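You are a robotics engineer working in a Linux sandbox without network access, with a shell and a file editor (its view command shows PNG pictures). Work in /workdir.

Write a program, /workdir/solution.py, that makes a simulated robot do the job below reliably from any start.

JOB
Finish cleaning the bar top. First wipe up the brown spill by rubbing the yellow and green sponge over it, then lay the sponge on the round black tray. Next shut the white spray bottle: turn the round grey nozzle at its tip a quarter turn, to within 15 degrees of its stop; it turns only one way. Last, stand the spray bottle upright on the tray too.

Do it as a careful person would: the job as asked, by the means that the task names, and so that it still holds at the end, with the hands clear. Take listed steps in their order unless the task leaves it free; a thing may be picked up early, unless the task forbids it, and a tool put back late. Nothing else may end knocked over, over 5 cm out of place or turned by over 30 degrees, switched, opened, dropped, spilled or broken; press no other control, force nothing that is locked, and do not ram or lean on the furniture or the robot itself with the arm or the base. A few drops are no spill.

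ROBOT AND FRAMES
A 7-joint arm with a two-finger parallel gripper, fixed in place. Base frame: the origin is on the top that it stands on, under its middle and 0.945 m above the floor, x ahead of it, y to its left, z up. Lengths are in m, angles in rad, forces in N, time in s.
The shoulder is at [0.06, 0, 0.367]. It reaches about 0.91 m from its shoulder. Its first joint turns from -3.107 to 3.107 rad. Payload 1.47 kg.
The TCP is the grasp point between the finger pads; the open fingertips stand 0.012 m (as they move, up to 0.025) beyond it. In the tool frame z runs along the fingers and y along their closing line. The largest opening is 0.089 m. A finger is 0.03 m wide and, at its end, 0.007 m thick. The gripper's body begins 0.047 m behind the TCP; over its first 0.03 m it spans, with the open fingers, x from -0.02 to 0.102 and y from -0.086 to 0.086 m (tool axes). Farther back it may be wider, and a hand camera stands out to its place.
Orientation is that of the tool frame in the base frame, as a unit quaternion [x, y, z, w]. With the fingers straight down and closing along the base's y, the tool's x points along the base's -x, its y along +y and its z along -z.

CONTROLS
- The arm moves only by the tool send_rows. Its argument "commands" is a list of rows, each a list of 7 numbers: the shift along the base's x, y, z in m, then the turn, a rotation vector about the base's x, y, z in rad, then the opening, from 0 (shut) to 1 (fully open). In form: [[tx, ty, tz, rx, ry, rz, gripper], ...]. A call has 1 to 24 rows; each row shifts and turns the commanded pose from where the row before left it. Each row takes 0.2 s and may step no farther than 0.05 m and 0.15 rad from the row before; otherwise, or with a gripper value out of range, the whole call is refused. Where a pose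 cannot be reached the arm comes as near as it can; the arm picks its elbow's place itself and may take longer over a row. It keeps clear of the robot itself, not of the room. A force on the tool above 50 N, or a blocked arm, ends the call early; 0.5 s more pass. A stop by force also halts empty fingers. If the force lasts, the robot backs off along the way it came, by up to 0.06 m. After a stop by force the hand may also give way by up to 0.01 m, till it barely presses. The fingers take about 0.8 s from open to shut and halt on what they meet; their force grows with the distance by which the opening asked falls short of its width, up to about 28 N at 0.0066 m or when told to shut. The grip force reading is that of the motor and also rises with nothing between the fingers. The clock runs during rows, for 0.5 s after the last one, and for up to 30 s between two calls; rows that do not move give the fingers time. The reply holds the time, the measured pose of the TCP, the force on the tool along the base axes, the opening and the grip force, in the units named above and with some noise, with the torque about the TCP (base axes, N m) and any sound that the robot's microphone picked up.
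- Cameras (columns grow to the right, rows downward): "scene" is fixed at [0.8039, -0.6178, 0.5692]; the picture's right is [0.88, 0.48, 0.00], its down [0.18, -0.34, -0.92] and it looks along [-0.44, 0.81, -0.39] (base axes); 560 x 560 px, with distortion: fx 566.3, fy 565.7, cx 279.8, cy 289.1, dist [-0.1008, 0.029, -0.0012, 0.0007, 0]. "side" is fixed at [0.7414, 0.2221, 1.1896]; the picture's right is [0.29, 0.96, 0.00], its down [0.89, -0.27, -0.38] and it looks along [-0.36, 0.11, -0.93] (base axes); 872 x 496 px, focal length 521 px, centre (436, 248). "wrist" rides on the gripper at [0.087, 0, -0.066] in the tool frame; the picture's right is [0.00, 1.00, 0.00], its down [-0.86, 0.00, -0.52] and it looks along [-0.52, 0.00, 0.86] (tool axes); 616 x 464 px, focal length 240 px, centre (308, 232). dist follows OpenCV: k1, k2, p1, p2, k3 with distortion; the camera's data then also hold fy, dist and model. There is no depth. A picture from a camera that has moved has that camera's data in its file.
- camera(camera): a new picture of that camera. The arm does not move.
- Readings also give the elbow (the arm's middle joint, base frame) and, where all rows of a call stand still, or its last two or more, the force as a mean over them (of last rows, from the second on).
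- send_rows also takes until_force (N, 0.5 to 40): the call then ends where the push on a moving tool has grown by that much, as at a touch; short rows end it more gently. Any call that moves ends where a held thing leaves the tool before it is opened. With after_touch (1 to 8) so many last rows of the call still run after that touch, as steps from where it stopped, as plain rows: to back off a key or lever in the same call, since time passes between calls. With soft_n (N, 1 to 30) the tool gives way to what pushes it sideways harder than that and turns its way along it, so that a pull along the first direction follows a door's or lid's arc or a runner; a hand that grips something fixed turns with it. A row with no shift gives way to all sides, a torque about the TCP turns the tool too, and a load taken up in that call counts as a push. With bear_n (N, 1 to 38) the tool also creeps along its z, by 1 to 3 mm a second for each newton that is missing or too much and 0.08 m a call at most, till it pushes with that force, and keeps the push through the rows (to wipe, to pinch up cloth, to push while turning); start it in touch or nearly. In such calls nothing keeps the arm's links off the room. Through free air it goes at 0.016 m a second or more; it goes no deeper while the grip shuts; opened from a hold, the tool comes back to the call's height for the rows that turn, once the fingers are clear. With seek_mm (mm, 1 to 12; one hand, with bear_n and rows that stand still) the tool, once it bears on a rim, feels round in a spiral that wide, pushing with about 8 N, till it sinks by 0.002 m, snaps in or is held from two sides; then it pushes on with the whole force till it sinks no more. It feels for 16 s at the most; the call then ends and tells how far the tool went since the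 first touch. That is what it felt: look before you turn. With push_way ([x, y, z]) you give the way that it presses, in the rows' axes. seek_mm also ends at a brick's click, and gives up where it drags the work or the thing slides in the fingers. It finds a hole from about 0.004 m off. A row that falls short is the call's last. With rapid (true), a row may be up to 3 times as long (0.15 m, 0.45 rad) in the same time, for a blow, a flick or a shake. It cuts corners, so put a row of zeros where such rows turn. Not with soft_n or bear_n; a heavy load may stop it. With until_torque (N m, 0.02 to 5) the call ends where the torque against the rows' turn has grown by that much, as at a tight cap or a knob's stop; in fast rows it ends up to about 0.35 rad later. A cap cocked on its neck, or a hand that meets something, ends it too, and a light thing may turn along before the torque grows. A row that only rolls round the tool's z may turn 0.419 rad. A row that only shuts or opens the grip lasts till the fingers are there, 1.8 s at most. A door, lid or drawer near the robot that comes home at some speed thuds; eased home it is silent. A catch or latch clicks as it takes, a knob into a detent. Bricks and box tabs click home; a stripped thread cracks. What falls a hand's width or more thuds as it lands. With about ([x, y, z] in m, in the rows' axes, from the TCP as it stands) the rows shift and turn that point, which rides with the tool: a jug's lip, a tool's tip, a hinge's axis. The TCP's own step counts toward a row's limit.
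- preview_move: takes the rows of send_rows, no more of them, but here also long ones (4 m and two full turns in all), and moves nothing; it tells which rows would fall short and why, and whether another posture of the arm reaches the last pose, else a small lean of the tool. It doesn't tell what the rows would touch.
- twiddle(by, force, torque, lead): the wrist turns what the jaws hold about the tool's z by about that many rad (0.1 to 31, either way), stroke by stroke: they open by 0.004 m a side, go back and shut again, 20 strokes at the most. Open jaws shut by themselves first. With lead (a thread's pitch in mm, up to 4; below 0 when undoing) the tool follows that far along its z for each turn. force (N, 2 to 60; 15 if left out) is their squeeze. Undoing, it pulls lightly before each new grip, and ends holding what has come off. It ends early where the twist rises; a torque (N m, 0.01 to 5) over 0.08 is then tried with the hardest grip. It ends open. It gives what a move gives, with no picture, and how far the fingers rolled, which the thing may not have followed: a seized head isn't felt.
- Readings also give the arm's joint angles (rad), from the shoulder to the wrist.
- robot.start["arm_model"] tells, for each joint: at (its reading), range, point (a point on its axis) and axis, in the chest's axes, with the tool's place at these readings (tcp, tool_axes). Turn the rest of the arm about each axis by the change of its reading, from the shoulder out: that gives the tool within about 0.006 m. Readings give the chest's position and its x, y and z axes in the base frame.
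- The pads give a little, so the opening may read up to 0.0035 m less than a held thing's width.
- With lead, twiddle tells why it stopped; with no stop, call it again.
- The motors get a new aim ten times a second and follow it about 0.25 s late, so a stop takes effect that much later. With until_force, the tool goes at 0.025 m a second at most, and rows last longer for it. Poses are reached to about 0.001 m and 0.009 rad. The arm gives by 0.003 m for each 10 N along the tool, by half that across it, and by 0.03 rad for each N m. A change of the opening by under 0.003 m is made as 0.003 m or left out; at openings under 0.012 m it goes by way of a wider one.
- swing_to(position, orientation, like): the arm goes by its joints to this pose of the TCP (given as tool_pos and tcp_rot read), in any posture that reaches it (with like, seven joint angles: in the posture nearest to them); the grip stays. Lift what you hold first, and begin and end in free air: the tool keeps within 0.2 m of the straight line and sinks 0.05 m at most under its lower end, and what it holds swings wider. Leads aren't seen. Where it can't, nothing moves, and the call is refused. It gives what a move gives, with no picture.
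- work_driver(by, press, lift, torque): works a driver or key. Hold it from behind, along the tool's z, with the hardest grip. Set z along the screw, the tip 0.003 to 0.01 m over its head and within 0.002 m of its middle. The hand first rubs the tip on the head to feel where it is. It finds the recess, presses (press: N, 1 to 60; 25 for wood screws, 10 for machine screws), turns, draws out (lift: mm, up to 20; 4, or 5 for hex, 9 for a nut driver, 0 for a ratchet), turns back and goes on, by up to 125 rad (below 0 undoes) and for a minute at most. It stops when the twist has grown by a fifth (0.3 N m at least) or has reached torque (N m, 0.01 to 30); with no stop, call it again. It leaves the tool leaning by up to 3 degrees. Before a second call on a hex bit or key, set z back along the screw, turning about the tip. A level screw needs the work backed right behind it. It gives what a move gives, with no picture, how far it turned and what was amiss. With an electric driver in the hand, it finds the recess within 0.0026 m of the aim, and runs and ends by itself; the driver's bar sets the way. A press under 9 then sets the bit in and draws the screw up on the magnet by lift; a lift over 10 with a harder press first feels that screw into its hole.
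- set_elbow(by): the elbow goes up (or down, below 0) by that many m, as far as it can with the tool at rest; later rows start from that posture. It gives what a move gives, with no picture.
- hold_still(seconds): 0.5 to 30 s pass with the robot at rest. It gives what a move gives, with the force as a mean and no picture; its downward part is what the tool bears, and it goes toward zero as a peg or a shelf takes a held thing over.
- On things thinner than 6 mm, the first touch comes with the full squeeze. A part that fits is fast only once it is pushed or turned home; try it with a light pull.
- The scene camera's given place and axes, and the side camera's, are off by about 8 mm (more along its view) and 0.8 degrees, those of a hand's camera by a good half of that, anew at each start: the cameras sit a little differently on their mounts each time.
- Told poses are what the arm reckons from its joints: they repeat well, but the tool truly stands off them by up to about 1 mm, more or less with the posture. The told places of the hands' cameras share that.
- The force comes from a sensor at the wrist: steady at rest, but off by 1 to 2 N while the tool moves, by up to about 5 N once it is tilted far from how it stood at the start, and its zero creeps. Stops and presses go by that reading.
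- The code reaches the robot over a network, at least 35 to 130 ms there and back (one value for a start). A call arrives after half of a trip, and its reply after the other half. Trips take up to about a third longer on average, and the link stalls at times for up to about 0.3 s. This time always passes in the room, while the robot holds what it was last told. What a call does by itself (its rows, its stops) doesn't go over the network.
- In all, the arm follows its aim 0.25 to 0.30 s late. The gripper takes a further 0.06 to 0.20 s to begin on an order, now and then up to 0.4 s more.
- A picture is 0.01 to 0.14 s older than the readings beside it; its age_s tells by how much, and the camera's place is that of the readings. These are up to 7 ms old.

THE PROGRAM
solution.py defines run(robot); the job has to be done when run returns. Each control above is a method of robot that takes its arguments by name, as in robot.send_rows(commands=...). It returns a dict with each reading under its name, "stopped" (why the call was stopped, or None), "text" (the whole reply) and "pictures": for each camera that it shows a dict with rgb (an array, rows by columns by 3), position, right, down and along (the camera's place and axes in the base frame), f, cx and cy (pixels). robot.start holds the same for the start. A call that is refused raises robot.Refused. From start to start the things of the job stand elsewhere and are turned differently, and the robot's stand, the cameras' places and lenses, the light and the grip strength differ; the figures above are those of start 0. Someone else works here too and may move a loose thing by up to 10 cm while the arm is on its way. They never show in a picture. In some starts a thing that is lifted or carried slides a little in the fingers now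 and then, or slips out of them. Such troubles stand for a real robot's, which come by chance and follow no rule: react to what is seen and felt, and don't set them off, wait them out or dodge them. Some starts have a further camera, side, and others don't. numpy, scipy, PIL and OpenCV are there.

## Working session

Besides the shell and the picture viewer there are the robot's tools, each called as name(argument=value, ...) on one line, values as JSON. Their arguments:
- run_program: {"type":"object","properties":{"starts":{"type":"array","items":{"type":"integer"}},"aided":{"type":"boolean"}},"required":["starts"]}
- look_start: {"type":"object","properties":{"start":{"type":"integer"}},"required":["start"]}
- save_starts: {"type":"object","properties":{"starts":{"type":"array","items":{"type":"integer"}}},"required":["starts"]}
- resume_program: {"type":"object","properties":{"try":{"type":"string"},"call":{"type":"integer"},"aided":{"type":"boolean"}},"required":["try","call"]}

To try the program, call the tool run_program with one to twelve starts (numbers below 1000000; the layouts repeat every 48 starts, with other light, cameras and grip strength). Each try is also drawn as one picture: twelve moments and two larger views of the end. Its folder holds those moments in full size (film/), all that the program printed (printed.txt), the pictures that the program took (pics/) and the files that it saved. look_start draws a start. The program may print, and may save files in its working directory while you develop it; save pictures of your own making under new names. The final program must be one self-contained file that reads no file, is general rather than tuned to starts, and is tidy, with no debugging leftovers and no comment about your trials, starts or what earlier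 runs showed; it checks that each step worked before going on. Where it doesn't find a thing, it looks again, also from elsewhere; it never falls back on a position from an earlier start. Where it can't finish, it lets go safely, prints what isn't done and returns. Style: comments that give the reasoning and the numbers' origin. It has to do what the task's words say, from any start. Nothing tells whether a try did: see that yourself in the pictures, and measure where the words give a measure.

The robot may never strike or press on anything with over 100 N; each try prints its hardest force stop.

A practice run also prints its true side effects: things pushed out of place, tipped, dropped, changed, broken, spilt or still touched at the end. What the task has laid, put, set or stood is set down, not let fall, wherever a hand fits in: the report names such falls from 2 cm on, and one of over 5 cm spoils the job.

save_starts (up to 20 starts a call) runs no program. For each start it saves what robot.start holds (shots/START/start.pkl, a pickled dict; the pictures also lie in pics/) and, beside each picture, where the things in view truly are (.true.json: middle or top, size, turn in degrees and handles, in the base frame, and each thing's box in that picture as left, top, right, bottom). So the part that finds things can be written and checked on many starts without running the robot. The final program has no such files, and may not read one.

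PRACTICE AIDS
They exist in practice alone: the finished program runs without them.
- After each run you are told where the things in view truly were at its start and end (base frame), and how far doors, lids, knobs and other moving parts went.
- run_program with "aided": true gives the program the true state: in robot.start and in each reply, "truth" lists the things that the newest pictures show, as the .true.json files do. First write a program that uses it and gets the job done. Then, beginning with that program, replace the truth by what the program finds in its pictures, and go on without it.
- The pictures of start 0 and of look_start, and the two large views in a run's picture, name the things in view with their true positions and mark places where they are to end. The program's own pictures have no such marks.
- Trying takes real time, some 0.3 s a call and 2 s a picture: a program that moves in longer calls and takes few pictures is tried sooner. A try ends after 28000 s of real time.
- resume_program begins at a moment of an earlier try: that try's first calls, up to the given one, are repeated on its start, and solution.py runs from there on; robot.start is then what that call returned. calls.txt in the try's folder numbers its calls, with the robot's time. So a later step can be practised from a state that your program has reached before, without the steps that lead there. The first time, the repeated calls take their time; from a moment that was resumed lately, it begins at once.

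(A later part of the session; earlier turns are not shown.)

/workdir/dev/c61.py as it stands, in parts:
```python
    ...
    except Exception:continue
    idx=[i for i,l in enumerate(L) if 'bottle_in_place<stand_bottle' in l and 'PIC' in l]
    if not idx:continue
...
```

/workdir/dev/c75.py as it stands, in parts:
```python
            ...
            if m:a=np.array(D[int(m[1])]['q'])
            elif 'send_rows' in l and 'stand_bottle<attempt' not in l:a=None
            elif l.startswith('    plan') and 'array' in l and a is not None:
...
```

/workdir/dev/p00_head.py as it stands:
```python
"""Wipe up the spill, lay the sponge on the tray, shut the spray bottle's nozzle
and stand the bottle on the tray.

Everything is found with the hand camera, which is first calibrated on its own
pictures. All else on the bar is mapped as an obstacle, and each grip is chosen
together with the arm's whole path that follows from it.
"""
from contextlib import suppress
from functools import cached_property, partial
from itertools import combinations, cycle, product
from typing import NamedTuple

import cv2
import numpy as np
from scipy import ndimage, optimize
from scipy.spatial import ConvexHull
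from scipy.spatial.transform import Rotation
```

run_program(starts=[1002,1003,1011,1013,475775,239], aided=true)

```text
start 1002: the program ran to its end; ended at 317 s after 219 calls; force stops 0; side effects: none; picture: runs/047_start1002/film.png
truly, at the start (base frame, m): sponge middle [0.631, 0.615, 0.016]; round tray middle [0.636, 0.212, 0.012], turned -135.0 degrees; spray bottle nozzle middle [0.186, 0.327, 0.259], turned to 90.0 degrees (shut 0.0, open 90.0); spray bottle middle [0.234, 0.34, 0.135], turned 16.0 degrees; spray bottle trigger middle [0.198, 0.33, 0.225], turned to -0.0 degrees (shut 0.0, open 20.0)
truly, at the end (base frame, m): sponge middle [0.703, 0.243, 0.02]; round tray middle [0.636, 0.212, 0.012], turned -135.0 degrees; spray bottle nozzle middle [0.508, 0.243, 0.263], turned to 0.2 degrees (shut 0.0, open 90.0); spray bottle middle [0.557, 0.244, 0.139], turned 1.0 degrees; spray bottle trigger middle [0.521, 0.243, 0.229], turned to -0.0 degrees (shut 0.0, open 20.0); ice cube middle [0.786, -0.01, 0.221], turned -128.0 degrees; ice cube middle [0.773, 0.001, 0.194], turned -141.0 degrees; ice cube middle [0.796, 0.02, 0.194], turned -137.0 degrees; twist-off cap middle [0.912, 0.368, 0.226], turned -105.0 degrees; sugar-rimmed glass middle [0.79, 0.004, 0.113], turned -135.0 degrees; plain tall glass middle [0.484, -0.039, 0.113], turned -135.0 degrees; scored flap middle [0.786, 0.363, 0.095], turned to 0.0 degrees (shut 0.0, open 80.0); ring pull middle [0.795, 0.383, 0.097], turned to -0.0 degrees (shut 0.0, open 85.0); pour spout middle [1.031, 0.267, 0.301], turned -111.0 degrees
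truly, parts that move: spray bottle nozzle turns from 0 (shut) to 90 (open) degrees: 90 at the start, 0.2 to 90 on the way, 0.2 at the end; spray bottle trigger turns from 0 (shut) to 20 (open) degrees: -0 at the start, -0 to -0 on the way, -0 at the end; ring pull turns from 0 (shut) to 85 (open) degrees: -0 at the start, -0 to -0 on the way, -0 at the end; scored flap turns from 0 (shut) to 80 (open) degrees: 0 at the start, 0 to 0 on the way, 0 at the end
FAULT ('loose', 7, 0.036)
The spill is wiped up, the nozzle is shut, and sponge and bottle are on the tray.
END rss 456 peak 484

start 1003: the program ran to its end; ended at 410 s after 300 calls; force stops 0; side effects: none; picture: runs/047_start1003/film.png
truly, at the start (base frame, m): sponge middle [0.574, 0.618, 0.016]; round tray middle [0.636, 0.212, 0.012], turned -135.0 degrees; spray bottle nozzle middle [0.196, 0.274, 0.259], turned to 90.0 degrees (shut 0.0, open 90.0); spray bottle middle [0.197, 0.225, 0.135], turned -89.0 degrees; spray bottle trigger middle [0.197, 0.262, 0.225], turned to -0.0 degrees (shut 0.0, open 20.0)
truly, at the end (base frame, m): sponge middle [0.708, 0.205, 0.02]; round tray middle [0.636, 0.212, 0.012], turned -135.0 degrees; spray bottle nozzle middle [0.521, 0.146, 0.263], turned to 0.0 degrees (shut 0.0, open 90.0); spray bottle middle [0.566, 0.166, 0.139], turned 23.0 degrees; spray bottle trigger middle [0.533, 0.151, 0.229], turned to -0.0 degrees (shut 0.0, open 20.0); ice cube middle [0.786, -0.01, 0.221], turned -128.0 degrees; ice cube middle [0.773, 0.001, 0.194], turned -141.0 degrees; ice cube middle [0.796, 0.02, 0.194], turned -137.0 degrees; twist-off cap middle [0.912, 0.368, 0.226], turned -105.0 degrees; sugar-rimmed glass middle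 [0.79, 0.004, 0.113], turned -135.0 degrees; plain tall glass middle [0.484, -0.039, 0.113], turned -135.0 degrees; scored flap middle [0.786, 0.363, 0.095], turned to 0.0 degrees (shut 0.0, open 80.0); ring pull middle [0.795, 0.383, 0.097], turned to -0.0 degrees (shut 0.0, open 85.0); pour spout middle [1.031, 0.267, 0.301], turned -111.0 degrees
truly, parts that move: spray bottle nozzle turns from 0 (shut) to 90 (open) degrees: 90 at the start, 0 to 90 on the way, 0 at the end; spray bottle trigger turns from 0 (shut) to 20 (open) degrees: -0 at the start, -0 to -0 on the way, -0 at the end; ring pull turns from 0 (shut) to 85 (open) degrees: -0 at the start, -0 to -0 on the way, -0 at the end; scored flap turns from 0 (shut) to 80 (open) degrees: 0 at the start, 0 to 0 on the way, 0 at the end; top bar drawer unit drawer slides from 0 (shut) to 475 (open) mm: 0 at the start, 0 to 0 on the way, 0 at the end
FAULT ('loose', 8, 0.038)
stand_bottle: the bottle has slipped out of the fingers
The spill is wiped up, the nozzle is shut, and sponge and bottle are on the tray.
END rss 514 peak 552

start 1011: the program ran to its end; ended at 299 s after 206 calls; force stops 0; side effects: none; picture: runs/047_start1011/film.png
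truly, at the start (base frame, m): sponge middle [0.807, 0.02, 0.016]; round tray middle [0.5, -0.3, 0.012], turned -180.0 degrees; spray bottle nozzle middle [0.317, 0.109, 0.259], turned to 90.0 degrees (shut 0.0, open 90.0); spray bottle middle [0.346, 0.069, 0.135], turned -54.0 degrees; spray bottle trigger middle [0.324, 0.099, 0.225], turned to -0.0 degrees (shut 0.0, open 20.0)
truly, at the end (base frame, m): sponge middle [0.525, -0.367, 0.02]; round tray middle [0.5, -0.3, 0.012], turned -180.0 degrees; spray bottle nozzle middle [0.401, -0.219, 0.263], turned to 0.2 degrees (shut 0.0, open 90.0); spray bottle middle [0.429, -0.259, 0.139], turned -55.0 degrees; spray bottle trigger middle [0.408, -0.229, 0.229], turned to -0.0 degrees (shut 0.0, open 20.0); ice cube middle [0.449, -0.563, 0.221], turned -173.0 degrees; ice cube middle [0.447, -0.546, 0.194], turned 174.0 degrees; ice cube middle [0.476, -0.549, 0.194], turned 178.0 degrees; ice cube middle [0.457, -0.576, 0.195], turned 174.0 degrees
truly, parts that move: spray bottle nozzle turns from 0 (shut) to 90 (open) degrees: 90 at the start, 0.2 to 90 on the way, 0.2 at the end; spray bottle trigger turns from 0 (shut) to 20 (open) degrees: -0 at the start, -0 to -0 on the way, -0 at the end; scored flap turns from 0 (shut) to 80 (open) degrees: 0 at the start, 0 to 0 on the way, 0 at the end; ring pull turns from 0 (shut) to 85 (open) degrees: -0 at the start, -0 to -0 on the way, -0 at the end; second bar drawer unit drawer slides from 0 (shut) to 475 (open) mm: 0 at the start, 0 to 0 on the way, 0 at the end
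FAULT ('slide', 3, 0.02)
The spill is wiped up, the nozzle is shut, and sponge and bottle are on the tray.
END rss 456 peak 483

start 1013: the program ran to its end; ended at 341 s after 226 calls; force stops 0; side effects: none; picture: runs/047_start1013/film.png
truly, at the start (base frame, m): sponge middle [0.274, 0.052, 0.016]; round tray middle [0.6, 0.3, 0.012], turned 0.0 degrees; spray bottle nozzle middle [0.824, -0.084, 0.259], turned to 90.0 degrees (shut 0.0, open 90.0); spray bottle middle [0.812, -0.036, 0.135], turned 104.0 degrees; twist-off cap middle [0.295, 0.385, 0.226], turned 30.0 degrees; ring pull middle [0.367, 0.292, 0.097], turned to -0.0 degrees (shut 0.0, open 85.0); scored flap middle [0.388, 0.3, 0.095], turned to 0.0 degrees (shut 0.0, open 80.0); lemon-lime soda can middle [0.375, 0.295, 0.05], turned 20.0 degrees; pour spout middle [0.282, 0.54, 0.301], turned 24.0 degrees
truly, at the end (base frame, m): sponge middle [0.559, 0.363, 0.02]; round tray middle [0.6, 0.3, 0.012], turned 0.0 degrees; spray bottle nozzle middle [0.667, 0.22, 0.263], turned to 0.8 degrees (shut 0.0, open 90.0); spray bottle middle [0.63, 0.252, 0.139], turned 138.0 degrees; twist-off cap middle [0.295, 0.385, 0.226], turned 30.0 degrees; scored flap middle [0.388, 0.3, 0.095], turned to 0.0 degrees (shut 0.0, open 80.0); ring pull middle [0.367, 0.292, 0.097], turned to -0.0 degrees (shut 0.0, open 85.0); ice cube middle [0.624, 0.549, 0.194], turned -2.0 degrees; spray bottle trigger middle [0.658, 0.228, 0.229], turned to -0.0 degrees (shut 0.0, open 20.0); ice cube middle [0.651, 0.563, 0.221], turned 7.0 degrees; ice cube middle [0.653, 0.546, 0.194], turned -6.0 degrees; peach bellini bottle middle [0.295, 0.385, 0.113], turned 30.0 degrees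; lemon-lime soda can middle [0.375, 0.295, 0.05], turned 20.0 degrees; peach vodka bottle middle [0.282, 0.54, 0.143], turned 24.0 degrees; sugar-rimmed glass middle [0.638, 0.556, 0.113], turned 0.0 degrees; peach schnapps bottle middle [0.18, 0.49, 0.146], turned 24.0 degrees
truly, parts that move: spray bottle nozzle turns from 0 (shut) to 90 (open) degrees: 90 at the start, 0.7 to 90 on the way, 0.8 at the end; ring pull turns from 0 (shut) to 85 (open) degrees: -0 at the start, -0 to -0 on the way, -0 at the end; scored flap turns from 0 (shut) to 80 (open) degrees: 0 at the start, 0 to 0 on the way, 0 at the end; spray bottle trigger turns from 0 (shut) to 20 (open) degrees: -0 at the start, -0 to -0 on the way, -0 at the end; top bar drawer unit drawer slides from 0 (shut) to 475 (open) mm: 0 at the start, 0 to 0 on the way, 0 at the end; second bar drawer unit drawer slides from 0 (shut) to 475 (open) mm: 0 at the start, 0 to 0 on the way, 0 at the end
FAULT ('loose', 4, 0.036)
The spill is wiped up, the nozzle is shut, and sponge and bottle are on the tray.
END rss 456 peak 485

start 475775: the program ran to its end; ended at 311 s after 218 calls; force stops 0; side effects: none; picture: runs/047_start475775/film.png
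truly, at the start (base frame, m): sponge middle [0.544, 0.622, 0.016]; round tray middle [0.636, 0.212, 0.012], turned -135.0 degrees; spray bottle nozzle middle [0.213, 0.373, 0.259], turned to 90.0 degrees (shut 0.0, open 90.0); spray bottle middle [0.261, 0.363, 0.135], turned -11.0 degrees; spray bottle trigger middle [0.225, 0.37, 0.225], turned to -0.0 degrees (shut 0.0, open 20.0)
truly, at the end (base frame, m): sponge middle [0.702, 0.24, 0.02]; round tray middle [0.636, 0.212, 0.012], turned -135.0 degrees; spray bottle nozzle middle [0.522, 0.282, 0.263], turned to 0.0 degrees (shut 0.0, open 90.0); spray bottle middle [0.53, 0.234, 0.139], turned -80.0 degrees; ice cube middle [0.786, -0.01, 0.221], turned -128.0 degrees; ice cube middle [0.773, 0.001, 0.194], turned -141.0 degrees; ice cube middle [0.796, 0.02, 0.194], turned -137.0 degrees; ice cube middle [0.801, -0.013, 0.195], turned -141.0 degrees; peach slice middle [0.805, -0.022, 0.168], turned -132.0 degrees; spray bottle trigger middle [0.524, 0.27, 0.229], turned to -0.0 degrees (shut 0.0, open 20.0); sugar-rimmed glass middle [0.79, 0.004, 0.113], turned -135.0 degrees; twist-off cap middle [0.912, 0.368, 0.226], turned -105.0 degrees; pour spout middle [1.031, 0.267, 0.301], turned -111.0 degrees; plain tall glass middle [0.484, -0.039, 0.113], turned -135.0 degrees; scored flap middle [0.786, 0.363, 0.095], turned to 0.0 degrees (shut 0.0, open 80.0); ring pull middle [0.795, 0.383, 0.097], turned to -0.0 degrees (shut 0.0, open 85.0)
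truly, parts that move: spray bottle nozzle turns from 0 (shut) to 90 (open) degrees: 90 at the start, -0 to 90 on the way, 0 at the end; spray bottle trigger turns from 0 (shut) to 20 (open) degrees: -0 at the start, -0 to -0 on the way, -0 at the end; ring pull turns from 0 (shut) to 85 (open) degrees: -0 at the start, -0 to -0 on the way, -0 at the end; scored flap turns from 0 (shut) to 80 (open) degrees: 0 at the start, 0 to 0 on the way, 0 at the end
      TRUTH LOOSE spray bottle [0.544, 0.232, 0.141] -> [0.536, 0.23, 0.141] 5
The spill is wiped up, the nozzle is shut, and sponge and bottle are on the tray.
END rss 440 peak 479

start 239: the program ran to its end; ended at 313 s after 214 calls; force stops 0; side effects: none; picture: runs/047_start239/film.png
truly, at the start (base frame, m): sponge middle [0.544, 0.622, 0.016]; round tray middle [0.636, 0.212, 0.012], turned -135.0 degrees; spray bottle nozzle middle [0.213, 0.373, 0.259], turned to 90.0 degrees (shut 0.0, open 90.0); spray bottle middle [0.261, 0.363, 0.135], turned -11.0 degrees; spray bottle trigger middle [0.225, 0.37, 0.225], turned to -0.0 degrees (shut 0.0, open 20.0)
truly, at the end (base frame, m): sponge middle [0.703, 0.183, 0.02]; round tray middle [0.636, 0.212, 0.012], turned -135.0 degrees; spray bottle nozzle middle [0.583, 0.286, 0.263], turned to 0.0 degrees (shut 0.0, open 90.0); spray bottle middle [0.581, 0.237, 0.139], turned -92.0 degrees; ice cube middle [0.786, -0.01, 0.221], turned -128.0 degrees; ice cube middle [0.773, 0.001, 0.194], turned -141.0 degrees; spray bottle trigger middle [0.582, 0.274, 0.229], turned to -0.0 degrees (shut 0.0, open 20.0); ice cube middle [0.796, 0.02, 0.194], turned -137.0 degrees; plain tall glass middle [0.484, -0.039, 0.113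], turned -135.0 degrees; sugar-rimmed glass middle [0.79, 0.004, 0.113], turned -135.0 degrees; ice cube middle [0.44, -0.166, 0.07], turned -102.0 degrees; ice cube middle [0.464, -0.194, 0.067], turned -141.0 degrees; ice cube middle [0.399, -0.172, 0.07], turned -127.0 degrees; coaster middle [0.403, 0.113, 0.003], turned -127.0 degrees; ice cube middle [0.494, -0.234, 0.056], turned -177.0 degrees; ice cube middle [0.382, -0.204, 0.073], turned -136.0 degrees
truly, parts that move: spray bottle nozzle turns from 0 (shut) to 90 (open) degrees: 90 at the start, -0 to 90 on the way, 0 at the end; spray bottle trigger turns from 0 (shut) to 20 (open) degrees: -0 at the start, -0 to -0 on the way, -0 at the end; ring pull turns from 0 (shut) to 85 (open) degrees: -0 at the start, -0 to -0 on the way, -0 at the end; scored flap turns from 0 (shut) to 80 (open) degrees: 0 at the start, 0 to 0 on the way, 0 at the end
The spill is wiped up, the nozzle is shut, and sponge and bottle are on the tray.
END rss 453 peak 481
```

```bash
cd /workdir/dev; python brief.py 047_start1002 047_start1003 047_start1011 047_start1013 047_start475775 047_start239; for d in 047_start1003 047_start475775; do echo == $d; n=$(grep -n "move_bottle" ../runs/$d/spy.txt | head -1 | cut -d: -f1); tail -n +$n ../runs/$d/spy.txt | grep -v "PIC\|swing_to\|look_from\|find_" | sed 's/<stand_bottle//; s/<attempt//; s/<move_bottle//' | cut -c1-170 | head -90; done
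```

```text
== 047_start1002 plan_p:None plan_p:None plan_p:None plan_p:None plan_p:0.055 press_:0.055 plan_p:0.055 carry_:0.055 left0, seen1.00 carry_:0.036 turn_n:0.052 m0.64 m0.64 [112 turn_ dF [-0.1, 0.7, 2.4] g0.0234] [113 turn_ dF [-1.8, -0.2, 2.6] g0.0234] noz0,2.18 plan_c:0.048 [146 swing dq 0.023] m0.62 [156 move_ dF [-2.2, -0.2, 1.6] g0.0336] see_sl:0.011 see_sl:None s0/0/.69(1) see_sl:0.022 s0/1/.69(0) s0/1/.70(0) s0/1/.72(0) s0/1/.72(1) s0/1/.73(1) 
!! FAULT ('loose', 7, 0.036)
 s17/4/.68(6) s17/4/.71(3) s18/2/.70(4) s18/5/.72(4) s18/5/.75(2) s18/6/.76(2) [198 leave dF [-0.5, 0.0, -4.5] g0.0392] refit[-0.001  0.003 -0.007] [201 leave dF [1.1, -0.4, 0.5] g0.0388] [202 leave dF [1.1, 0.0, 0.1] g0.0455] refit[-0.001  0.001 -0.005] [205 leave dF [2.5, 0.0, 4.0] g0.0458] [209 leave dF [1.9, -0.2, 1.9] g0.0584] peak484 lean [0. 0. 0.]
== 047_start1003 plan_p:None plan_p:0.044 plan_p:0.055 press_:0.055 plan_p:0.055 carry_:0.055 left0, seen1.00 carry_:0.036 turn_n:0.055 m0.74 m0.74 [109 turn_ dF [0.9, -0.2, 3.8] g0.0236] [110 turn_ dF [1.5, -0.3, 4.1] g0.0236] [111 turn_ dF [2.1, -0.5, 0.9] g0.0416] [112 turn_ dF [2.3, -0.4, 0.9] g0.0416] noz2,1.76 plan_c:0.055 m0.64 [158 move_ dF [0.3, -1.6, 0.5] g0.034] s0/2/.72(0) s0/2/.67(0) s0/2/.70(0) s0/2/.69(0) s0/2/.66(0) s0/2/.66(0) s0/2/.64(0) 
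!! FAULT ('loose', 8, 0.038)
 s0/2/.68(1) 
!! stand_bottle: the bottle has slipped out of the fingers
 [185 let_go stopped in row 2: the force on the tool ] plan_c:0.055 [238 swing dq 0.026] m0.64 s0/2/.65(1) s0/2/.65(1) s0/2/.66(0) s0/2/.65(0) s0/2/.65(0) s0/1/.66(0) s0/1/.65(0) s0/2/.66(0) s0/1/.65(0) peak552 lean [0. 0. 0.]
== 047_start1011 plan_p:0.054 carry_:0.055 left0, seen1.00 carry_:0.036 turn_n:0.055 m0.74 m0.66 [104 turn_ dF [-1.1, 1.4, 0.8] g0.0239] [106 turn_ dF [-1.0, 0.3, 0.4] g0.0239] noz0,1.71 plan_c:0.054 m0.63 [145 move_ dF [1.3, -1.1, 0.9] g0.0347] s0/1/.66(0) s0/1/.66(0) 
!! FAULT ('slide', 3, 0.02)
 [152 carry_bottle stopped in row 11: the force on the tool] s18/0/.69(0) s18/0/.69(0) s18/0/.70(1) s18/0/.71(1) s18/0/.72(0) s18/0/.73(0) s18/0/.72(1) s18/0/.72(1) [184 leave dF [0.8, 0.0, -2.4] g0.0384] peak483 lean [0. 0. 0.]
== 047_start1013 plan_p:0.055 carry_:0.055 left0, seen1.00 carry_:0.036 turn_n:None turn_n:0.055 m0.64 m0.57 [100 turn_ dF [-0.5, 1.0, 0.1] g0.0238] [101 turn_ dF [0.2, 1.0, 1.5] g0.0238] [102 turn_ dF [-0.7, 1.6, -0.1] g0.0417] [103 turn_ dF [-0.6, 1.4, -0.4] g0.0417] noz48,1.77 turn_n:0.055 m0.61 m0.57 [120 turn_ dF [0.4, 0.8, 2.2] g0.0238] [121 turn_ dF [-1.2, 1.7, 0.5] g0.0417] [122 turn_ dF [-0.6, 1.6, 0.6] g0.0417] noz5,1.39 plan_c:0.055 m0.60 [160 move_ dF [-0.4, -1.2, 1.3] g0.0343] s0/1/.67(1) s0/1/.69(1) s0/1/.67(1) 
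!! FAULT ('loose', 4, 0.036)
 s23/13/.68(15) s23/14/.72(2) s23/14/.71(2) s23/14/.71(2) s23/14/.69(2) s23/14/.71(2) s23/13/.71(1) [196 leave dF [-0.8, 0.6, -2.7] g0.0406] refit[ 0.001 -0.002 -0.006] refit[-0.    -0.002 -0.003] peak485 lean [0. 0. 0.]
== 047_start475775 plan_p:0.03 carry_:0.03 left0, seen1.00 carry_:0.036 turn_n:0.055 m0.66 m0.73 [102 turn_nozzle stopped in row 8: the torque grew by the amount asked; the commanded p] noz0,1.95 plan_c:0.037 m0.74 s15/9/.56(10) s15/9/.56(2) s15/10/.54(1) s15/10/.55(2) s15/10/.54(1) s15/11/.64(1) s15/9/.60(2) s15/9/.59(1) s15/10/.57(1) s15/10/.63(1) [182 leave dF [1.6, 1.2, -3.7] g0.0389] refitNone [185 leave dF [2.6, 2.4, -0.9] g0.0391] [186 leave dF [2.5, 0.2, -2.2] g0.0464] refitNone [189 leave dF [1.8, 1.3, -0.7] g0.0467] [190 leave dF [2.7, -0.8, -2.1] g0.0577] refitNone [193 leave dF [2.6, 0.2, -1.8] g0.0577] [194 leave dF [2.6, 0.3, -2.0] g0.0577] [195 leave dF [2.7, 0.2, -1.9] g0.0577] sponge:NONE@211 peak479 lean [0. 0. 0.]
== 047_start239 plan_p:0.029 plan_p:0.055 press_:0.055 plan_p:0.055 carry_:0.055 left0, seen0.97 carry_:0.036 turn_n:0.055 m0.68 m0.74 [113 turn_ dF [-0.6, 2.9, 3.5] g0.0234] [114 turn_ dF [-1.2, 3.5, -0.2] g0.0234] [114 turn_nozzle stopped in row 8: the torque grew by the amount asked; the commanded p] [115 turn_ dF [-1.2, 4.0, 0.3] g0.0416] [116 turn_ dF [-1.4, 3.9, 0.0] g0.0416] noz1,2.07 plan_c:0.037 m0.71 s0/1/.66(0) s0/1/.66(0) s0/1/.67(0) s0/0/.67(0) s0/1/.68(0) s0/0/.67(1) s0/0/.68(0) s0/1/.68(0) s0/1/.69(0) [189 leave dF [0.4, -1.0, 0.7] g0.0388] [192 leave dF [0.5, -1.0, 0.7] g0.0388] [193 leave dF [0.6, -1.0, 0.6] g0.0455] [196 leave dF [0.7, -0.9, 0.7] g0.0455] [197 leave dF [0.6, -1.1, 0.9] g0.0577] [200 leave dF [0.6, -1.1, 0.6] g0.0577] [201 leave dF [0.5, -0.9, 0.8] g0.0577] [202 leave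 dF [0.7, -1.0, 0.7] g0.0577] peak481 lean [0. 0. 0.]
== 047_start1003
140 move_bottle send_rows t 219.6 [0.1866, 0.3135, 0.3348] F [0.6, -0.3, -0.1] M [0.03, 0.08, -0.03] gap 0.0576 0.1   
149 move_bottle send_rows t 233.5 [0.2791, 0.2239, 0.1792] F [2.2, -0.6, 0.8] M [0.01, -0.12, -0.12] gap 0.0576 0.1   
150 bottle_in_place hold_still t 234.6 [0.279, 0.2238, 0.179] F [2.2, -0.6, 0.8] M [0.01, -0.12, -0.11] gap 0.0576 0.1   
    match 0.64
152 move_bottle hold_still t 236.2 [0.279, 0.2238, 0.1791] F [2.3, -0.7, 0.8] M [0.01, -0.11, -0.14] gap 0.0576 0.0   
153 move_bottle send_rows t 238.6 [0.2082, 0.2237, 0.179] F [2.2, -0.7, 0.7] M [0.0, -0.09, -0.13] gap 0.0576 0.0   
154 move_bottle send_rows t 239.4 [0.2094, 0.2229, 0.1823] F [2.3, -0.7, 0.7] M [0.0, -0.1, -0.13] gap 0.0576 0.0   
155 move_bottle send_rows t 240.8 [0.2094, 0.2229, 0.1822] F [2.2, -0.7, 0.7] M [0.0, -0.09, -0.12] gap 0.0456 0.0   
156 move_bottle send_rows t 241.6 [0.2084, 0.2236, 0.1873] F [2.3, -0.7, 0.6] M [0.0, -0.08, -0.14] gap 0.0456 0.1   
157 move_bottle send_rows t 242.9 [0.2081, 0.2236, 0.1883] F [2.1, -0.6, 0.7] M [0.0, -0.1, -0.12] gap 0.0388 0.1   
158 move_bottle send_rows t 244.1 [0.2082, 0.2233, 0.1883] F [2.5, -2.4, 1.2] M [-0.04, -0.11, -0.11] gap 0.034 28.1   
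      TRUTH moved spray bottle [0.198, 0.226, 0.135] -> [0.198, 0.226, 0.179] 0
159 carry_bottle send_rows t 245.5 [0.2082, 0.2236, 0.235] F [2.0, -0.7, -7.4] M [0.0, -0.15, -0.13] gap 0.0312 27.8   
160 see_slip<carry_bottle hold_still t 246.6 [0.2084, 0.2235, 0.2347] F [2.2, -0.6, -7.3] M [-0.01, -0.17, -0.12] gap 0.0312 28.1   
    slip 0.0 [-0.   1.9 -0.5] m 0.72 true 0 [0.198, 0.226, 0.178]
      TRUTH moved spray bottle [0.198, 0.226, 0.178] -> [0.241, 0.226, 0.179] 0
162 carry_bottle send_rows t 248.8 [0.2511, 0.2261, 0.2349] F [2.2, -0.5, -7.0] M [0.05, -0.18, -0.21] gap 0.0312 28.0   
163 see_slip<carry_bottle hold_still t 249.8 [0.251, 0.2261, 0.2351] F [2.6, -0.8, -7.1] M [0.04, -0.19, -0.25] gap 0.0312 28.2   
    slip 0.0 [-0.   2.1 -0.5] m 0.67 true 0 [0.241, 0.226, 0.179]
      TRUTH moved spray bottle [0.241, 0.226, 0.179] -> [0.285, 0.226, 0.179] 0
165 carry_bottle send_rows t 252.0 [0.2948, 0.2288, 0.2351] F [2.7, -0.8, -7.2] M [0.08, -0.15, -0.33] gap 0.0312 27.8   
166 see_slip<carry_bottle hold_still t 253.1 [0.2945, 0.2288, 0.2351] F [2.9, -0.6, -7.0] M [0.1, -0.18, -0.33] gap 0.0312 27.7   
    slip 0.0 [-0.   2.2 -0.5] m 0.70 true 0 [0.285, 0.226, 0.179]
      TRUTH moved spray bottle [0.285, 0.226, 0.179] -> [0.327, 0.226, 0.179] 0
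168 carry_bottle send_rows t 255.2 [0.3354, 0.2314, 0.2355] F [2.7, -0.9, -7.1] M [0.13, -0.14, -0.4] gap 0.0312 27.8   
169 see_slip<carry_bottle hold_still t 256.3 [0.3352, 0.2313, 0.2354] F [2.7, -0.7, -7.1] M [0.14, -0.14, -0.38] gap 0.0312 27.6   
    slip 0.0 [-0.   2.3 -0.2] m 0.69 true 0 [0.327, 0.226, 0.179]
      TRUTH moved spray bottle [0.327, 0.226, 0.179] -> [0.37, 0.224, 0.178] 0
171 carry_bottle send_rows t 258.8 [0.377, 0.2318, 0.2343] F [2.7, -0.6, -7.0] M [0.18, -0.12, -0.42] gap 0.0312 27.8   
172 see_slip<carry_bottle hold_still t 259.8 [0.3771, 0.2319, 0.2346] F [2.7, -0.7, -7.1] M [0.17, -0.11, -0.44] gap 0.0312 28.0   
    slip 0.0 [0.  2.5 0. ] m 0.66 true 0 [0.37, 0.224, 0.178]
      TRUTH moved spray bottle [0.37, 0.224, 0.178] -> [0.413, 0.224, 0.178] 0
174 carry_bottle send_rows t 262.1 [0.4173, 0.2327, 0.2361] F [2.7, -0.6, -7.2] M [0.16, -0.04, -0.43] gap 0.0308 27.7   
175 see_slip<carry_bottle hold_still t 263.1 [0.4172, 0.233, 0.2351] F [2.7, -0.7, -7.3] M [0.15, -0.04, -0.43] gap 0.0308 28.2   
    slip 0.0 [-0.   2.  -0.3] m 0.66 true 0 [0.413, 0.225, 0.177]
      TRUTH moved spray bottle [0.413, 0.225, 0.177] -> [0.455, 0.224, 0.177] 0
177 carry_bottle send_rows t 265.3 [0.4571, 0.233, 0.2351] F [2.3, -0.6, -7.5] M [0.13, 0.0, -0.36] gap 0.0308 28.8   
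178 see_slip<carry_bottle hold_still t 266.3 [0.4574, 0.2326, 0.2347] F [2.5, -0.6, -7.7] M [0.1, -0.01, -0.38] gap 0.0308 28.0   
    slip 0.0 [0.  1.6 0.2] m 0.64 true 0 [0.455, 0.224, 0.176]
FAULT ('loose', 8, 0.038)
180 carry_bottle send_rows t 268.5 [0.4571, 0.2329, 0.2335] F [2.3, -0.7, -7.6] M [0.11, -0.03, -0.37] gap 0.038 0.1   
181 carry_bottle send_rows t 269.9 [0.4569, 0.2329, 0.2334] F [2.4, -0.7, -1.7] M [0.11, 0.0, -0.38] gap 0.0308 27.9   
      TRUTH moved spray bottle [0.455, 0.223, 0.176] -> [0.498, 0.223, 0.176] 1
182 carry_bottle send_rows t 271.4 [0.4985, 0.2323, 0.2345] F [2.1, -0.9, -2.0] M [0.05, -0.01, -0.27] gap 0.0304 28.0   
183 see_slip<carry_bottle hold_still t 272.5 [0.4981, 0.2327, 0.2341] F [1.9, -0.7, -2.0] M [0.07, 0.0, -0.26] gap 0.0304 27.3   
    slip 0.0 [-0.   1.5 -0.1] m 0.68 true 1 [0.498, 0.223, 0.176]
stand_bottle: the bottle has slipped out of the fingers
      TRUTH moved spray bottle [0.498, 0.223, 0.176] -> [0.523, 0.22, 0.176] 0
185 let_go send_rows t 275.1 [0.5225, 0.2301, 0.2336] F [2.1, -0.7, -8.0] M [0.05, 0.0, -0.29] gap 0.0304 28.1  stopped in row 2: the force on the tool changed by as much
      TRUTH moved spray bottle [0.523, 0.221, 0.176] -> [0.523, 0.219, 0.139] 0
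187 lower<let_go send_rows t 280.8 [0.523, 0.2286, 0.1969] F [2.0, -1.4, 2.3] M [0.04, 0.02, -0.24] gap 0.0304 28.4   
188 leave_neck<let_go send_rows t 282.8 [0.523, 0.2287, 0.197] F [1.9, -0.6, 0.0] M [0.0, 0.0, -0.26] gap 0.0388 0.1   
    refit [ 0.    -0.    -0.003]
191 leave_neck<let_go send_rows t 284.8 [0.5232, 0.2286, 0.1889] F [2.0, -0.6, 0.0] M [0.0, -0.01, -0.28] gap 0.0388 0.1   
192 leave_neck<let_go send_rows t 286.0 [0.5231, 0.2287, 0.1888] F [1.9, -0.7, 0.0] M [-0.01, -0.01, -0.26] gap 0.046 0.1   
    refit [-0.    -0.    -0.003]
195 leave_neck<let_go send_rows t 288.0 [0.523, 0.2288, 0.1869] F [2.0, -0.5, 0.0] M [-0.01, 0.0, -0.27] gap 0.046 0.0   
196 leave_neck<let_go send_rows t 289.2 [0.5222, 0.2291, 0.1868] F [2.0, -0.6, 0.0] M [0.0, 0.0, -0.28] gap 0.058 0.1   
    refit [ 0.    -0.    -0.003]
199 leave_neck<let_go send_rows t 291.2 [0.5233, 0.2289, 0.1826] F [2.0, -0.6, 0.1] M [0.01, -0.01, -0.27] gap 0.058 0.1   
200 leave_neck<let_go send_rows t 292.0 [0.5232, 0.2289, 0.1828] F [2.0, -0.5, 0.0] M [-0.01, -0.01, -0.28] gap 0.058 0.2   
201 leave_neck<let_go send_rows t 293.8 [0.5159, 0.2569, 0.183] F [2.0, -0.6, 0.1] M [0.01, 0.0, -0.28] gap 0.058 0.0   
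203 let_go send_rows t 296.9 [0.5043, 0.2957, 0.183] F [1.8, -0.7, 0.0] M [0.0, 0.0, -0.25] gap 0.058 0.0   
227 study_bottle send_rows t 330.2 [0.6078, 0.3018, 0.4202] F [0.1, -0.3, -0.2] M [0.03, 0.01, 0.01] gap 0.042 0.0   
    plan plan_carry 1848 (517, 0.055, array([-1.788, -1.26 ,  2.603,  1.207, -0.676,  1.787,  2.306])) 1.0s
237 move_bottle send_rows t 346.3 [0.4354, 0.3278, 0.3116] F [1.2, -0.4, -0.2] M [0.01, 0.08, -0.11] gap 0.058 0.1   
239 move_bottle send_rows t 348.7 [0.4956, 0.2945, 0.1823] F [1.8, -0.7, -0.2] M [-0.03, -0.02, -0.22] gap 0.058 0.0   
240 bottle_in_place hold_still t 349.8 [0.4957, 0.2946, 0.1823] F [1.8, -0.6, 0.1] M [0.01, -0.01, -0.22] gap 0.058 0.1   
    match 0.64
242 move_bottle hold_still t 351.6 [0.4957, 0.2946, 0.1823] F [1.8, -0.6, 0.0] M [-0.01, -0.01, -0.22] gap 0.058 0.1   
243 move_bottle send_rows t 354.0 [0.5217, 0.2297, 0.1827] F [1.8, -0.4, -0.2] M [-0.03, -0.02, -0.25] gap 0.058 0.0   
244 move_bottle send_rows t 354.8 [0.5214, 0.23, 0.1865] F [1.6, -0.6, -0.3] M [-0.04, -0.02, -0.2] gap 0.058 0.0   
245 move_bottle send_rows t 356.1 [0.5214, 0.2301, 0.1864] F [1.6, -0.5, -0.3] M [-0.04, -0.02, -0.21] gap 0.046 0.0   
246 move_bottle send_rows t 356.9 [0.522, 0.2289, 0.1922] F [1.7, -0.6, -0.2] M [-0.03, -0.03, -0.21] gap 0.046 0.1   
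247 move_bottle send_rows t 358.1 [0.522, 0.2295, 0.1922] F [1.8, -0.6, -0.2] M [-0.04, -0.03, -0.22] gap 0.0388 0.0   
248 move_bottle send_rows t 359.3 [0.5218, 0.2295, 0.1922] F [0.9, -0.7, -0.1] M [-0.04, -0.04, -0.25] gap 0.034 27.7   
      TRUTH moved spray bottle [0.524, 0.218, 0.139] -> [0.523, 0.218, 0.179] 1
249 carry_bottle send_rows t 360.7 [0.5218, 0.2291, 0.2352] F [1.9, -0.5, -8.1] M [0.06, 0.01, -0.25] gap 0.0312 28.1   
250 see_slip<carry_bottle hold_still t 361.7 [0.5219, 0.2291, 0.2346] F [1.8, -0.5, -8.2] M [0.05, 0.0, -0.24] gap 0.0312 28.0   
    slip 0.0 [0.  1.5 0.4] m 0.65 true 1 [0.523, 0.218, 0.178]
      TRUTH moved spray bottle [0.523, 0.218, 0.178] -> [0.527, 0.212, 0.179] 1
252 carry_bottle send_rows t 363.1 [0.526, 0.223, 0.2349] F [1.8, -0.5, -8.1] M [0.06, 0.0, -0.24] gap 0.0312 27.6   
253 see_slip<carry_bottle hold_still t 364.1 [0.526, 0.2233, 0.235] F [1.8, -0.6, -8.1] M [0.05, 0.01, -0.23] gap 0.0312 27.9   
    slip 0.0 [0.  1.5 0.2] m 0.65 true 1 [0.527, 0.212, 0.179]
      TRUTH moved spray bottle [0.527, 0.212, 0.179] -> [0.534, 0.205, 0.179] 0
255 carry_bottle send_rows t 365.4 [0.5324, 0.216, 0.2353] F [2.1, -0.6, -8.5] M [0.06, 0.01, -0.23] gap 0.0312 28.1   
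256 see_slip<carry_bottle hold_still t 366.5 [0.5323, 0.216, 0.2348] F [1.8, -0.6, -8.1] M [0.06, 0.01, -0.23] gap 0.0312 27.8   
    slip 0.0 [0.  1.5 0.3] m 0.66 true 0 [0.534, 0.205, 0.178]
      TRUTH moved spray bottle [0.534, 0.205, 0.178] -> [0.539, 0.199, 0.179] 0
258 carry_bottle send_rows t 367.8 [0.5373, 0.2106, 0.2349] F [1.8, -0.3, -8.1] M [0.08, 0.01, -0.23] gap 0.0312 28.0   
== 047_start475775
130 move_bottle send_rows t 209.9 [0.2307, 0.3505, 0.3544] F [-0.1, 0.7, 0.2] M [-0.09, -0.01, -0.02] gap 0.0577 0.0   
139 move_bottle send_rows t 225.2 [0.2678, 0.2866, 0.2072] F [-2.4, 1.4, 0.0] M [-0.04, -0.13, -0.32] gap 0.0577 0.1   
140 bottle_in_place hold_still t 226.2 [0.2678, 0.2865, 0.207] F [-2.3, 1.4, 0.1] M [-0.07, -0.13, -0.3] gap 0.0577 0.0   
    match 0.74
142 move_bottle hold_still t 227.9 [0.2678, 0.2865, 0.2071] F [-2.5, 1.4, 0.1] M [-0.06, -0.14, -0.33] gap 0.0577 0.0   
143 move_bottle send_rows t 230.3 [0.2628, 0.3526, 0.1826] F [-2.3, 1.6, 0.0] M [-0.06, -0.13, -0.31] gap 0.0577 0.1   
144 move_bottle send_rows t 231.1 [0.2625, 0.3514, 0.186] F [-2.3, 1.6, 0.2] M [-0.09, -0.12, -0.3] gap 0.0577 0.0   
145 move_bottle send_rows t 232.5 [0.2625, 0.3513, 0.186] F [-2.0, 1.8, 0.1] M [-0.08, -0.11, -0.26] gap 0.0455 0.1   
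146 move_bottle send_rows t 233.3 [0.2626, 0.3524, 0.1918] F [-2.2, 1.5, 0.0] M [-0.06, -0.12, -0.3] gap 0.0455 0.1   
147 move_bottle send_rows t 234.5 [0.2627, 0.3522, 0.1918] F [-2.1, 1.4, 0.0] M [-0.05, -0.12, -0.29] gap 0.0389 0.1   
148 move_bottle send_rows t 235.7 [0.2629, 0.3522, 0.192] F [-2.2, 1.3, 0.1] M [-0.02, -0.11, -0.3] gap 0.0351 27.7   
      TRUTH moved spray bottle [0.26, 0.363, 0.135] -> [0.27, 0.349, 0.162] 10
149 carry_bottle send_rows t 237.1 [0.2631, 0.3515, 0.2389] F [-1.8, 1.7, -7.2] M [-0.06, -0.02, -0.27] gap 0.0339 28.4   
150 see_slip<carry_bottle hold_still t 238.2 [0.2633, 0.3516, 0.2387] F [-2.4, 1.5, -7.8] M [-0.02, -0.02, -0.32] gap 0.0339 27.7   
    slip 15.0 [2.  6.7 5.6] m 0.56 true 10 [0.27, 0.349, 0.161]
      TRUTH moved spray bottle [0.27, 0.349, 0.161] -> [0.261, 0.358, 0.176] 2
152 carry_bottle send_rows t 240.7 [0.2612, 0.3525, 0.2533] F [-2.5, 1.6, -7.7] M [-0.11, -0.07, -0.33] gap 0.0339 28.1   
153 see_slip<carry_bottle hold_still t 241.8 [0.2614, 0.3524, 0.2533] F [-2.3, 1.4, -7.6] M [-0.11, -0.08, -0.32] gap 0.0339 27.3   
    slip 15.0 [2.  7.3 5.4] m 0.56 true 2 [0.261, 0.358, 0.176]
      TRUTH moved spray bottle [0.261, 0.358, 0.176] -> [0.297, 0.34, 0.176] 1
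155 carry_bottle send_rows t 243.6 [0.2982, 0.3348, 0.2535] F [-2.4, 1.6, -8.4] M [-0.01, -0.1, -0.37] gap 0.0339 27.7   
156 see_slip<carry_bottle hold_still t 244.7 [0.2981, 0.3349, 0.2534] F [-2.3, 1.7, -8.3] M [-0.02, -0.08, -0.36] gap 0.0339 28.1   
    slip 15.0 [2.1 7.7 5.7] m 0.54 true 1 [0.297, 0.34, 0.176]
      TRUTH moved spray bottle [0.297, 0.34, 0.176] -> [0.334, 0.324, 0.176] 2
158 carry_bottle send_rows t 246.5 [0.3326, 0.319, 0.254] F [-1.7, 1.8, -8.2] M [-0.03, -0.05, -0.31] gap 0.0339 27.9   
159 see_slip<carry_bottle hold_still t 247.5 [0.3326, 0.3191, 0.254] F [-1.9, 1.7, -8.4] M [-0.01, -0.07, -0.34] gap 0.0339 28.4   
    slip 15.0 [2.1 7.6 5.9] m 0.55 true 2 [0.334, 0.324, 0.177]
      TRUTH moved spray bottle [0.334, 0.324, 0.177] -> [0.37, 0.308, 0.176] 1
161 carry_bottle send_rows t 249.5 [0.3686, 0.303, 0.2534] F [-1.7, 1.7, -9.1] M [0.06, -0.12, -0.34] gap 0.0339 27.9   
162 see_slip<carry_bottle hold_still t 250.5 [0.3685, 0.3031, 0.2537] F [-1.8, 1.6, -8.7] M [0.04, -0.09, -0.33] gap 0.0339 27.5   
    slip 15.0 [2.  7.5 5.5] m 0.54 true 1 [0.37, 0.309, 0.176]
      TRUTH moved spray bottle [0.37, 0.309, 0.176] -> [0.405, 0.292, 0.176] 1
164 carry_bottle send_rows t 252.4 [0.403, 0.2876, 0.2535] F [-1.2, 2.0, -9.0] M [0.06, -0.11, -0.3] gap 0.0339 27.9   
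165 see_slip<carry_bottle hold_still t 253.4 [0.4033, 0.2873, 0.2535] F [-1.1, 1.9, -8.9] M [0.04, -0.09, -0.28] gap 0.0339 28.3   
    slip 15.0 [2.7 7.2 7.3] m 0.64 true 1 [0.405, 0.292, 0.176]
      TRUTH moved spray bottle [0.405, 0.292, 0.176] -> [0.441, 0.276, 0.177] 2
167 carry_bottle send_rows t 255.2 [0.4384, 0.2718, 0.2544] F [-1.0, 1.8, -9.2] M [0.07, -0.15, -0.3] gap 0.0339 28.3   
168 see_slip<carry_bottle hold_still t 256.3 [0.4386, 0.272, 0.2543] F [-1.1, 1.8, -9.2] M [0.06, -0.13, -0.31] gap 0.0339 27.2   
    slip 15.0 [2.1 6.8 5.6] m 0.60 true 2 [0.441, 0.276, 0.177]
      TRUTH moved spray bottle [0.441, 0.276, 0.177] -> [0.478, 0.261, 0.176] 1
170 carry_bottle send_rows t 258.2 [0.4749, 0.2571, 0.2535] F [-0.6, 2.0, -9.4] M [0.06, -0.17, -0.29] gap 0.0339 27.8   
171 see_slip<carry_bottle hold_still t 259.3 [0.4749, 0.2569, 0.2536] F [-0.6, 1.9, -9.5] M [0.07, -0.18, -0.28] gap 0.0339 27.6   
    slip 15.0 [2.5 5.2 6.8] m 0.59 true 1 [0.478, 0.26, 0.176]
      TRUTH moved spray bottle [0.478, 0.26, 0.176] -> [0.514, 0.245, 0.176] 1
173 carry_bottle send_rows t 261.1 [0.5102, 0.2419, 0.2536] F [-0.2, 1.8, -9.7] M [0.05, -0.22, -0.26] gap 0.0339 28.2   
174 see_slip<carry_bottle hold_still t 262.1 [0.51, 0.2418, 0.2535] F [-0.2, 1.8, -9.9] M [0.07, -0.25, -0.25] gap 0.0339 27.6   
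    slip 15.0 [2.6 6.3 7.2] m 0.57 true 1 [0.514, 0.245, 0.176]
      TRUTH moved spray bottle [0.514, 0.245, 0.176] -> [0.552, 0.229, 0.176] 2
176 carry_bottle send_rows t 264.1 [0.5475, 0.227, 0.2538] F [-0.1, 1.8, -10.6] M [0.01, -0.35, -0.3] gap 0.0339 28.2   
177 see_slip<carry_bottle hold_still t 265.1 [0.5475, 0.2274, 0.254] F [-0.1, 1.8, -10.0] M [0.03, -0.27, -0.27] gap 0.0339 27.8   
    slip 15.0 [2.3 7.3 6.3] m 0.63 true 1 [0.552, 0.229, 0.177]
179 lower<let_go hold_still t 267.1 [0.5475, 0.2274, 0.254] F [-0.2, 1.8, -10.0] M [0.04, -0.27, -0.26] gap 0.0339 28.2   
      TRUTH moved spray bottle [0.552, 0.229, 0.177] -> [0.545, 0.234, 0.141] 6
180 lower<let_go send_rows t 271.4 [0.548, 0.2269, 0.2179] F [0.2, 1.8, -6.1] M [-0.08, -0.41, -0.25] gap 0.0325 28.1  stopped in row 19: the force on the tool changed by
181 lower<let_go hold_still t 272.9 [0.548, 0.227, 0.2179] F [0.1, 1.6, -6.9] M [-0.1, -0.4, -0.24] gap 0.0325 27.4   
182 leave_neck<let_go send_rows t 274.1 [0.548, 0.2272, 0.2179] F [-0.7, 2.6, -3.7] M [0.08, -0.34, -0.26] gap 0.0389 0.0   
      TRUTH LOOSE spray bottle [0.544, 0.232, 0.141] -> [0.536, 0.23, 0.141] 5
183 leave_neck<let_go hold_still t 275.2 [0.5479, 0.2271, 0.2176] F [-0.8, 2.4, -3.5] M [0.06, -0.32, -0.27] gap 0.0389 0.1   
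    refit None
185 leave_neck<let_go send_rows t 276.9 [0.5477, 0.2272, 0.1963] F [0.3, 3.8, -0.9] M [0.02, -0.25, -0.28] gap 0.0391 1.0   
186 leave_neck<let_go send_rows t 278.3 [0.5478, 0.2271, 0.1963] F [0.2, 1.6, -2.2] M [0.01, -0.31, -0.21] gap 0.0464 0.0   
187 leave_neck<let_go hold_still t 279.3 [0.5477, 0.2272, 0.1962] F [0.3, 1.8, -2.1] M [-0.01, -0.28, -0.24] gap 0.0464 0.0   
    refit None
189 leave_neck<let_go send_rows t 280.5 [0.548, 0.2275, 0.1899] F [-0.5, 2.7, -0.7] M [0.03, -0.23, -0.21] gap 0.0467 1.0   
190 leave_neck<let_go send_rows t 281.7 [0.548, 0.2267, 0.1897] F [0.4, 0.6, -2.1] M [0.01, -0.26, -0.16] gap 0.0577 0.1   
191 leave_neck<let_go hold_still t 282.7 [0.548, 0.2268, 0.1897] F [0.3, 0.3, -2.3] M [0.01, -0.27, -0.15] gap 0.0577 0.0   
    refit None
193 leave_neck<let_go send_rows t 283.7 [0.548, 0.2273, 0.1866] F [0.3, 1.6, -1.8] M [-0.01, -0.24, -0.21] gap 0.0577 0.0   
194 leave_neck<let_go send_rows t 284.5 [0.548, 0.2272, 0.1867] F [0.3, 1.7, -2.0] M [-0.01, -0.27, -0.22] gap 0.0577 0.0   
195 leave_neck<let_go send_rows t 286.5 [0.5207, 0.2199, 0.1979] F [0.4, 1.6, -1.9] M [-0.01, -0.25, -0.22] gap 0.0577 0.0   
196 leave_neck<let_go hold_still t 288.0 [0.521, 0.2197, 0.1977] F [0.3, 1.7, -2.0] M [-0.01, -0.27, -0.23] gap 0.0577 0.1   
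197 let_go send_rows t 289.4 [0.4843, 0.2109, 0.2111] F [0.3, 1.5, -2.0] M [0.01, -0.27, -0.2] gap 0.0577 0.0   
The spill is wiped up, the nozzle is shut, and sponge and bottle are on the tray.
END rss 440 peak 479
```

```bash
cd /workdir/dev; cat inhand_data.py; cat pv.py
```

```text
# gathers in-hand pictures with truth into inhand.pkl
exec(open('/workdir/dev/pv.py').read())
out=[]
for d in RUNS:
    if d.split('/')[-1][:3]<'020':continue
    D=pickle.load(open(d+'/log.pkl','rb'))
    idx=[k for k,e in enumerate(D['log']) if (e['who'].startswith('slide') or e['who'].startswith('leave_neck') and not D['log'][k-1]['who'].startswith('leave_neck'))]
    if not idx:continue
    A,M,V=loadrun(d)
    for k in idx:
        e=D['log'][k];T=e['truth']
        out.append(dict(run=d.split('/')[-1],k=k,e={a:b for a,b in e.items() if a!='truth'},T={a:b for a,b in T.items() if 'spray' in a},err=M.error,bar=M.bar_colour,start=D['start']))
    print(d,len(idx),[(D['log'][k]['truth'].get('spray bottle',{}).get('tilt')) for k in idx],flush=True)
    del V
pickle.dump(out,open('inhand.pkl','wb'))
import sys,pickle,glob,time,os
exec(''.join(open('/workdir/dev/'+f).read() for f in 'p00_head.py p10_arm.py p20_room.py truthworld.py p30_view.py'.split()+[f for f in ['p31_find.py','p32_bottle.py','p33_map.py'] if os.path.exists('/workdir/dev/'+f)]))
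np.set_printoptions(precision=4,suppress=True,linewidth=200)
RUNS=[f[:-8] for f in sorted(glob.glob('/workdir/runs/*/log.pkl')) if f.split('/')[3][:3]>='008']
def loadrun(d,cal=True):
    if not os.path.isdir(str(d)):d=[r for r in RUNS if r.endswith('start%s'%d) or str(d)==r.split('/')[-1]][-1]
    D=pickle.load(open(d+'/log.pkl','rb'));A=Arm(D['start']);M=Mount();V=[]
    for e in D['log']:
        pic=dict(e['pic'],rgb=cv2.imdecode(e['png'],1));v=View(pic,M,e.get('tool') or A.pose(e['q']),e['gap'],A.balls(np.array(e['q']),hand_balls(e['gap'])));v.e=e;v.who=e['who'];v.T=e['truth'];V.append(v)
    if cal:
        if os.path.exists(d+'/mount.npy'):M.error=np.load(d+'/mount.npy');M.balance(V[:10])
        else:M.calibrate(V[:10]);np.save(d+'/mount.npy',M.error)
    return A,M,V
def sheet(ims,cols,w,name='/workdir/dev/v.png'):
    ims=[cv2.resize(np.ascontiguousarray(i if i.ndim==3 else np.dstack([i]*3)).astype(np.uint8),(w,int(w*i.shape[0]/i.shape[1])),interpolation=cv2.INTER_AREA if w<i.shape[1] else cv2.INTER_NEAREST) for i in ims]
    h=max(i.shape[0] for i in ims);S=np.zeros((h*-(-len(ims)//cols),w*cols,3),np.uint8)
    for k,i in enumerate(ims):S[k//cols*h:k//cols*h+i.shape[0],k%cols*w:k%cols*w+w]=i
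    cv2.imwrite(name,S[...,::-1])
def truebottle(v):
    W=TW(v.T);return Thing(W.b+(v.T['spray bottle']['centre'][2]-.135)*EZ*(v.T['spray bottle']['centre'][2]>.1375),W.by)
def drawb(v,b,r=70,k=3):
    u=np.round(v.project(b.to_base([-.012,0,.235]))).astype(int);I=np.pad(v.rgb,((r,r),(r,r),(0,0)))[max(u[1],0):max(u[1],0)+2*r,max(u[0],0):max(u[0],0)+2*r]
    if I.size==0:return np.zeros((2*r*k,2*r*k,3),np.uint8)
    I=cv2.resize(I,None,fx=k,fy=k,interpolation=cv2.INTER_CUBIC);P,n,i,o=bottle_edges(v,b)
    for p,c in zip(v.project(b.to_base(P)),i):cv2.circle(I,tuple(np.round((p-np.maximum(u,0)+r+.5)*k-.5).astype(int)),1,[0,(255,0,0),(255,0,255),(255,255,0)][c],-1)
    return I
```

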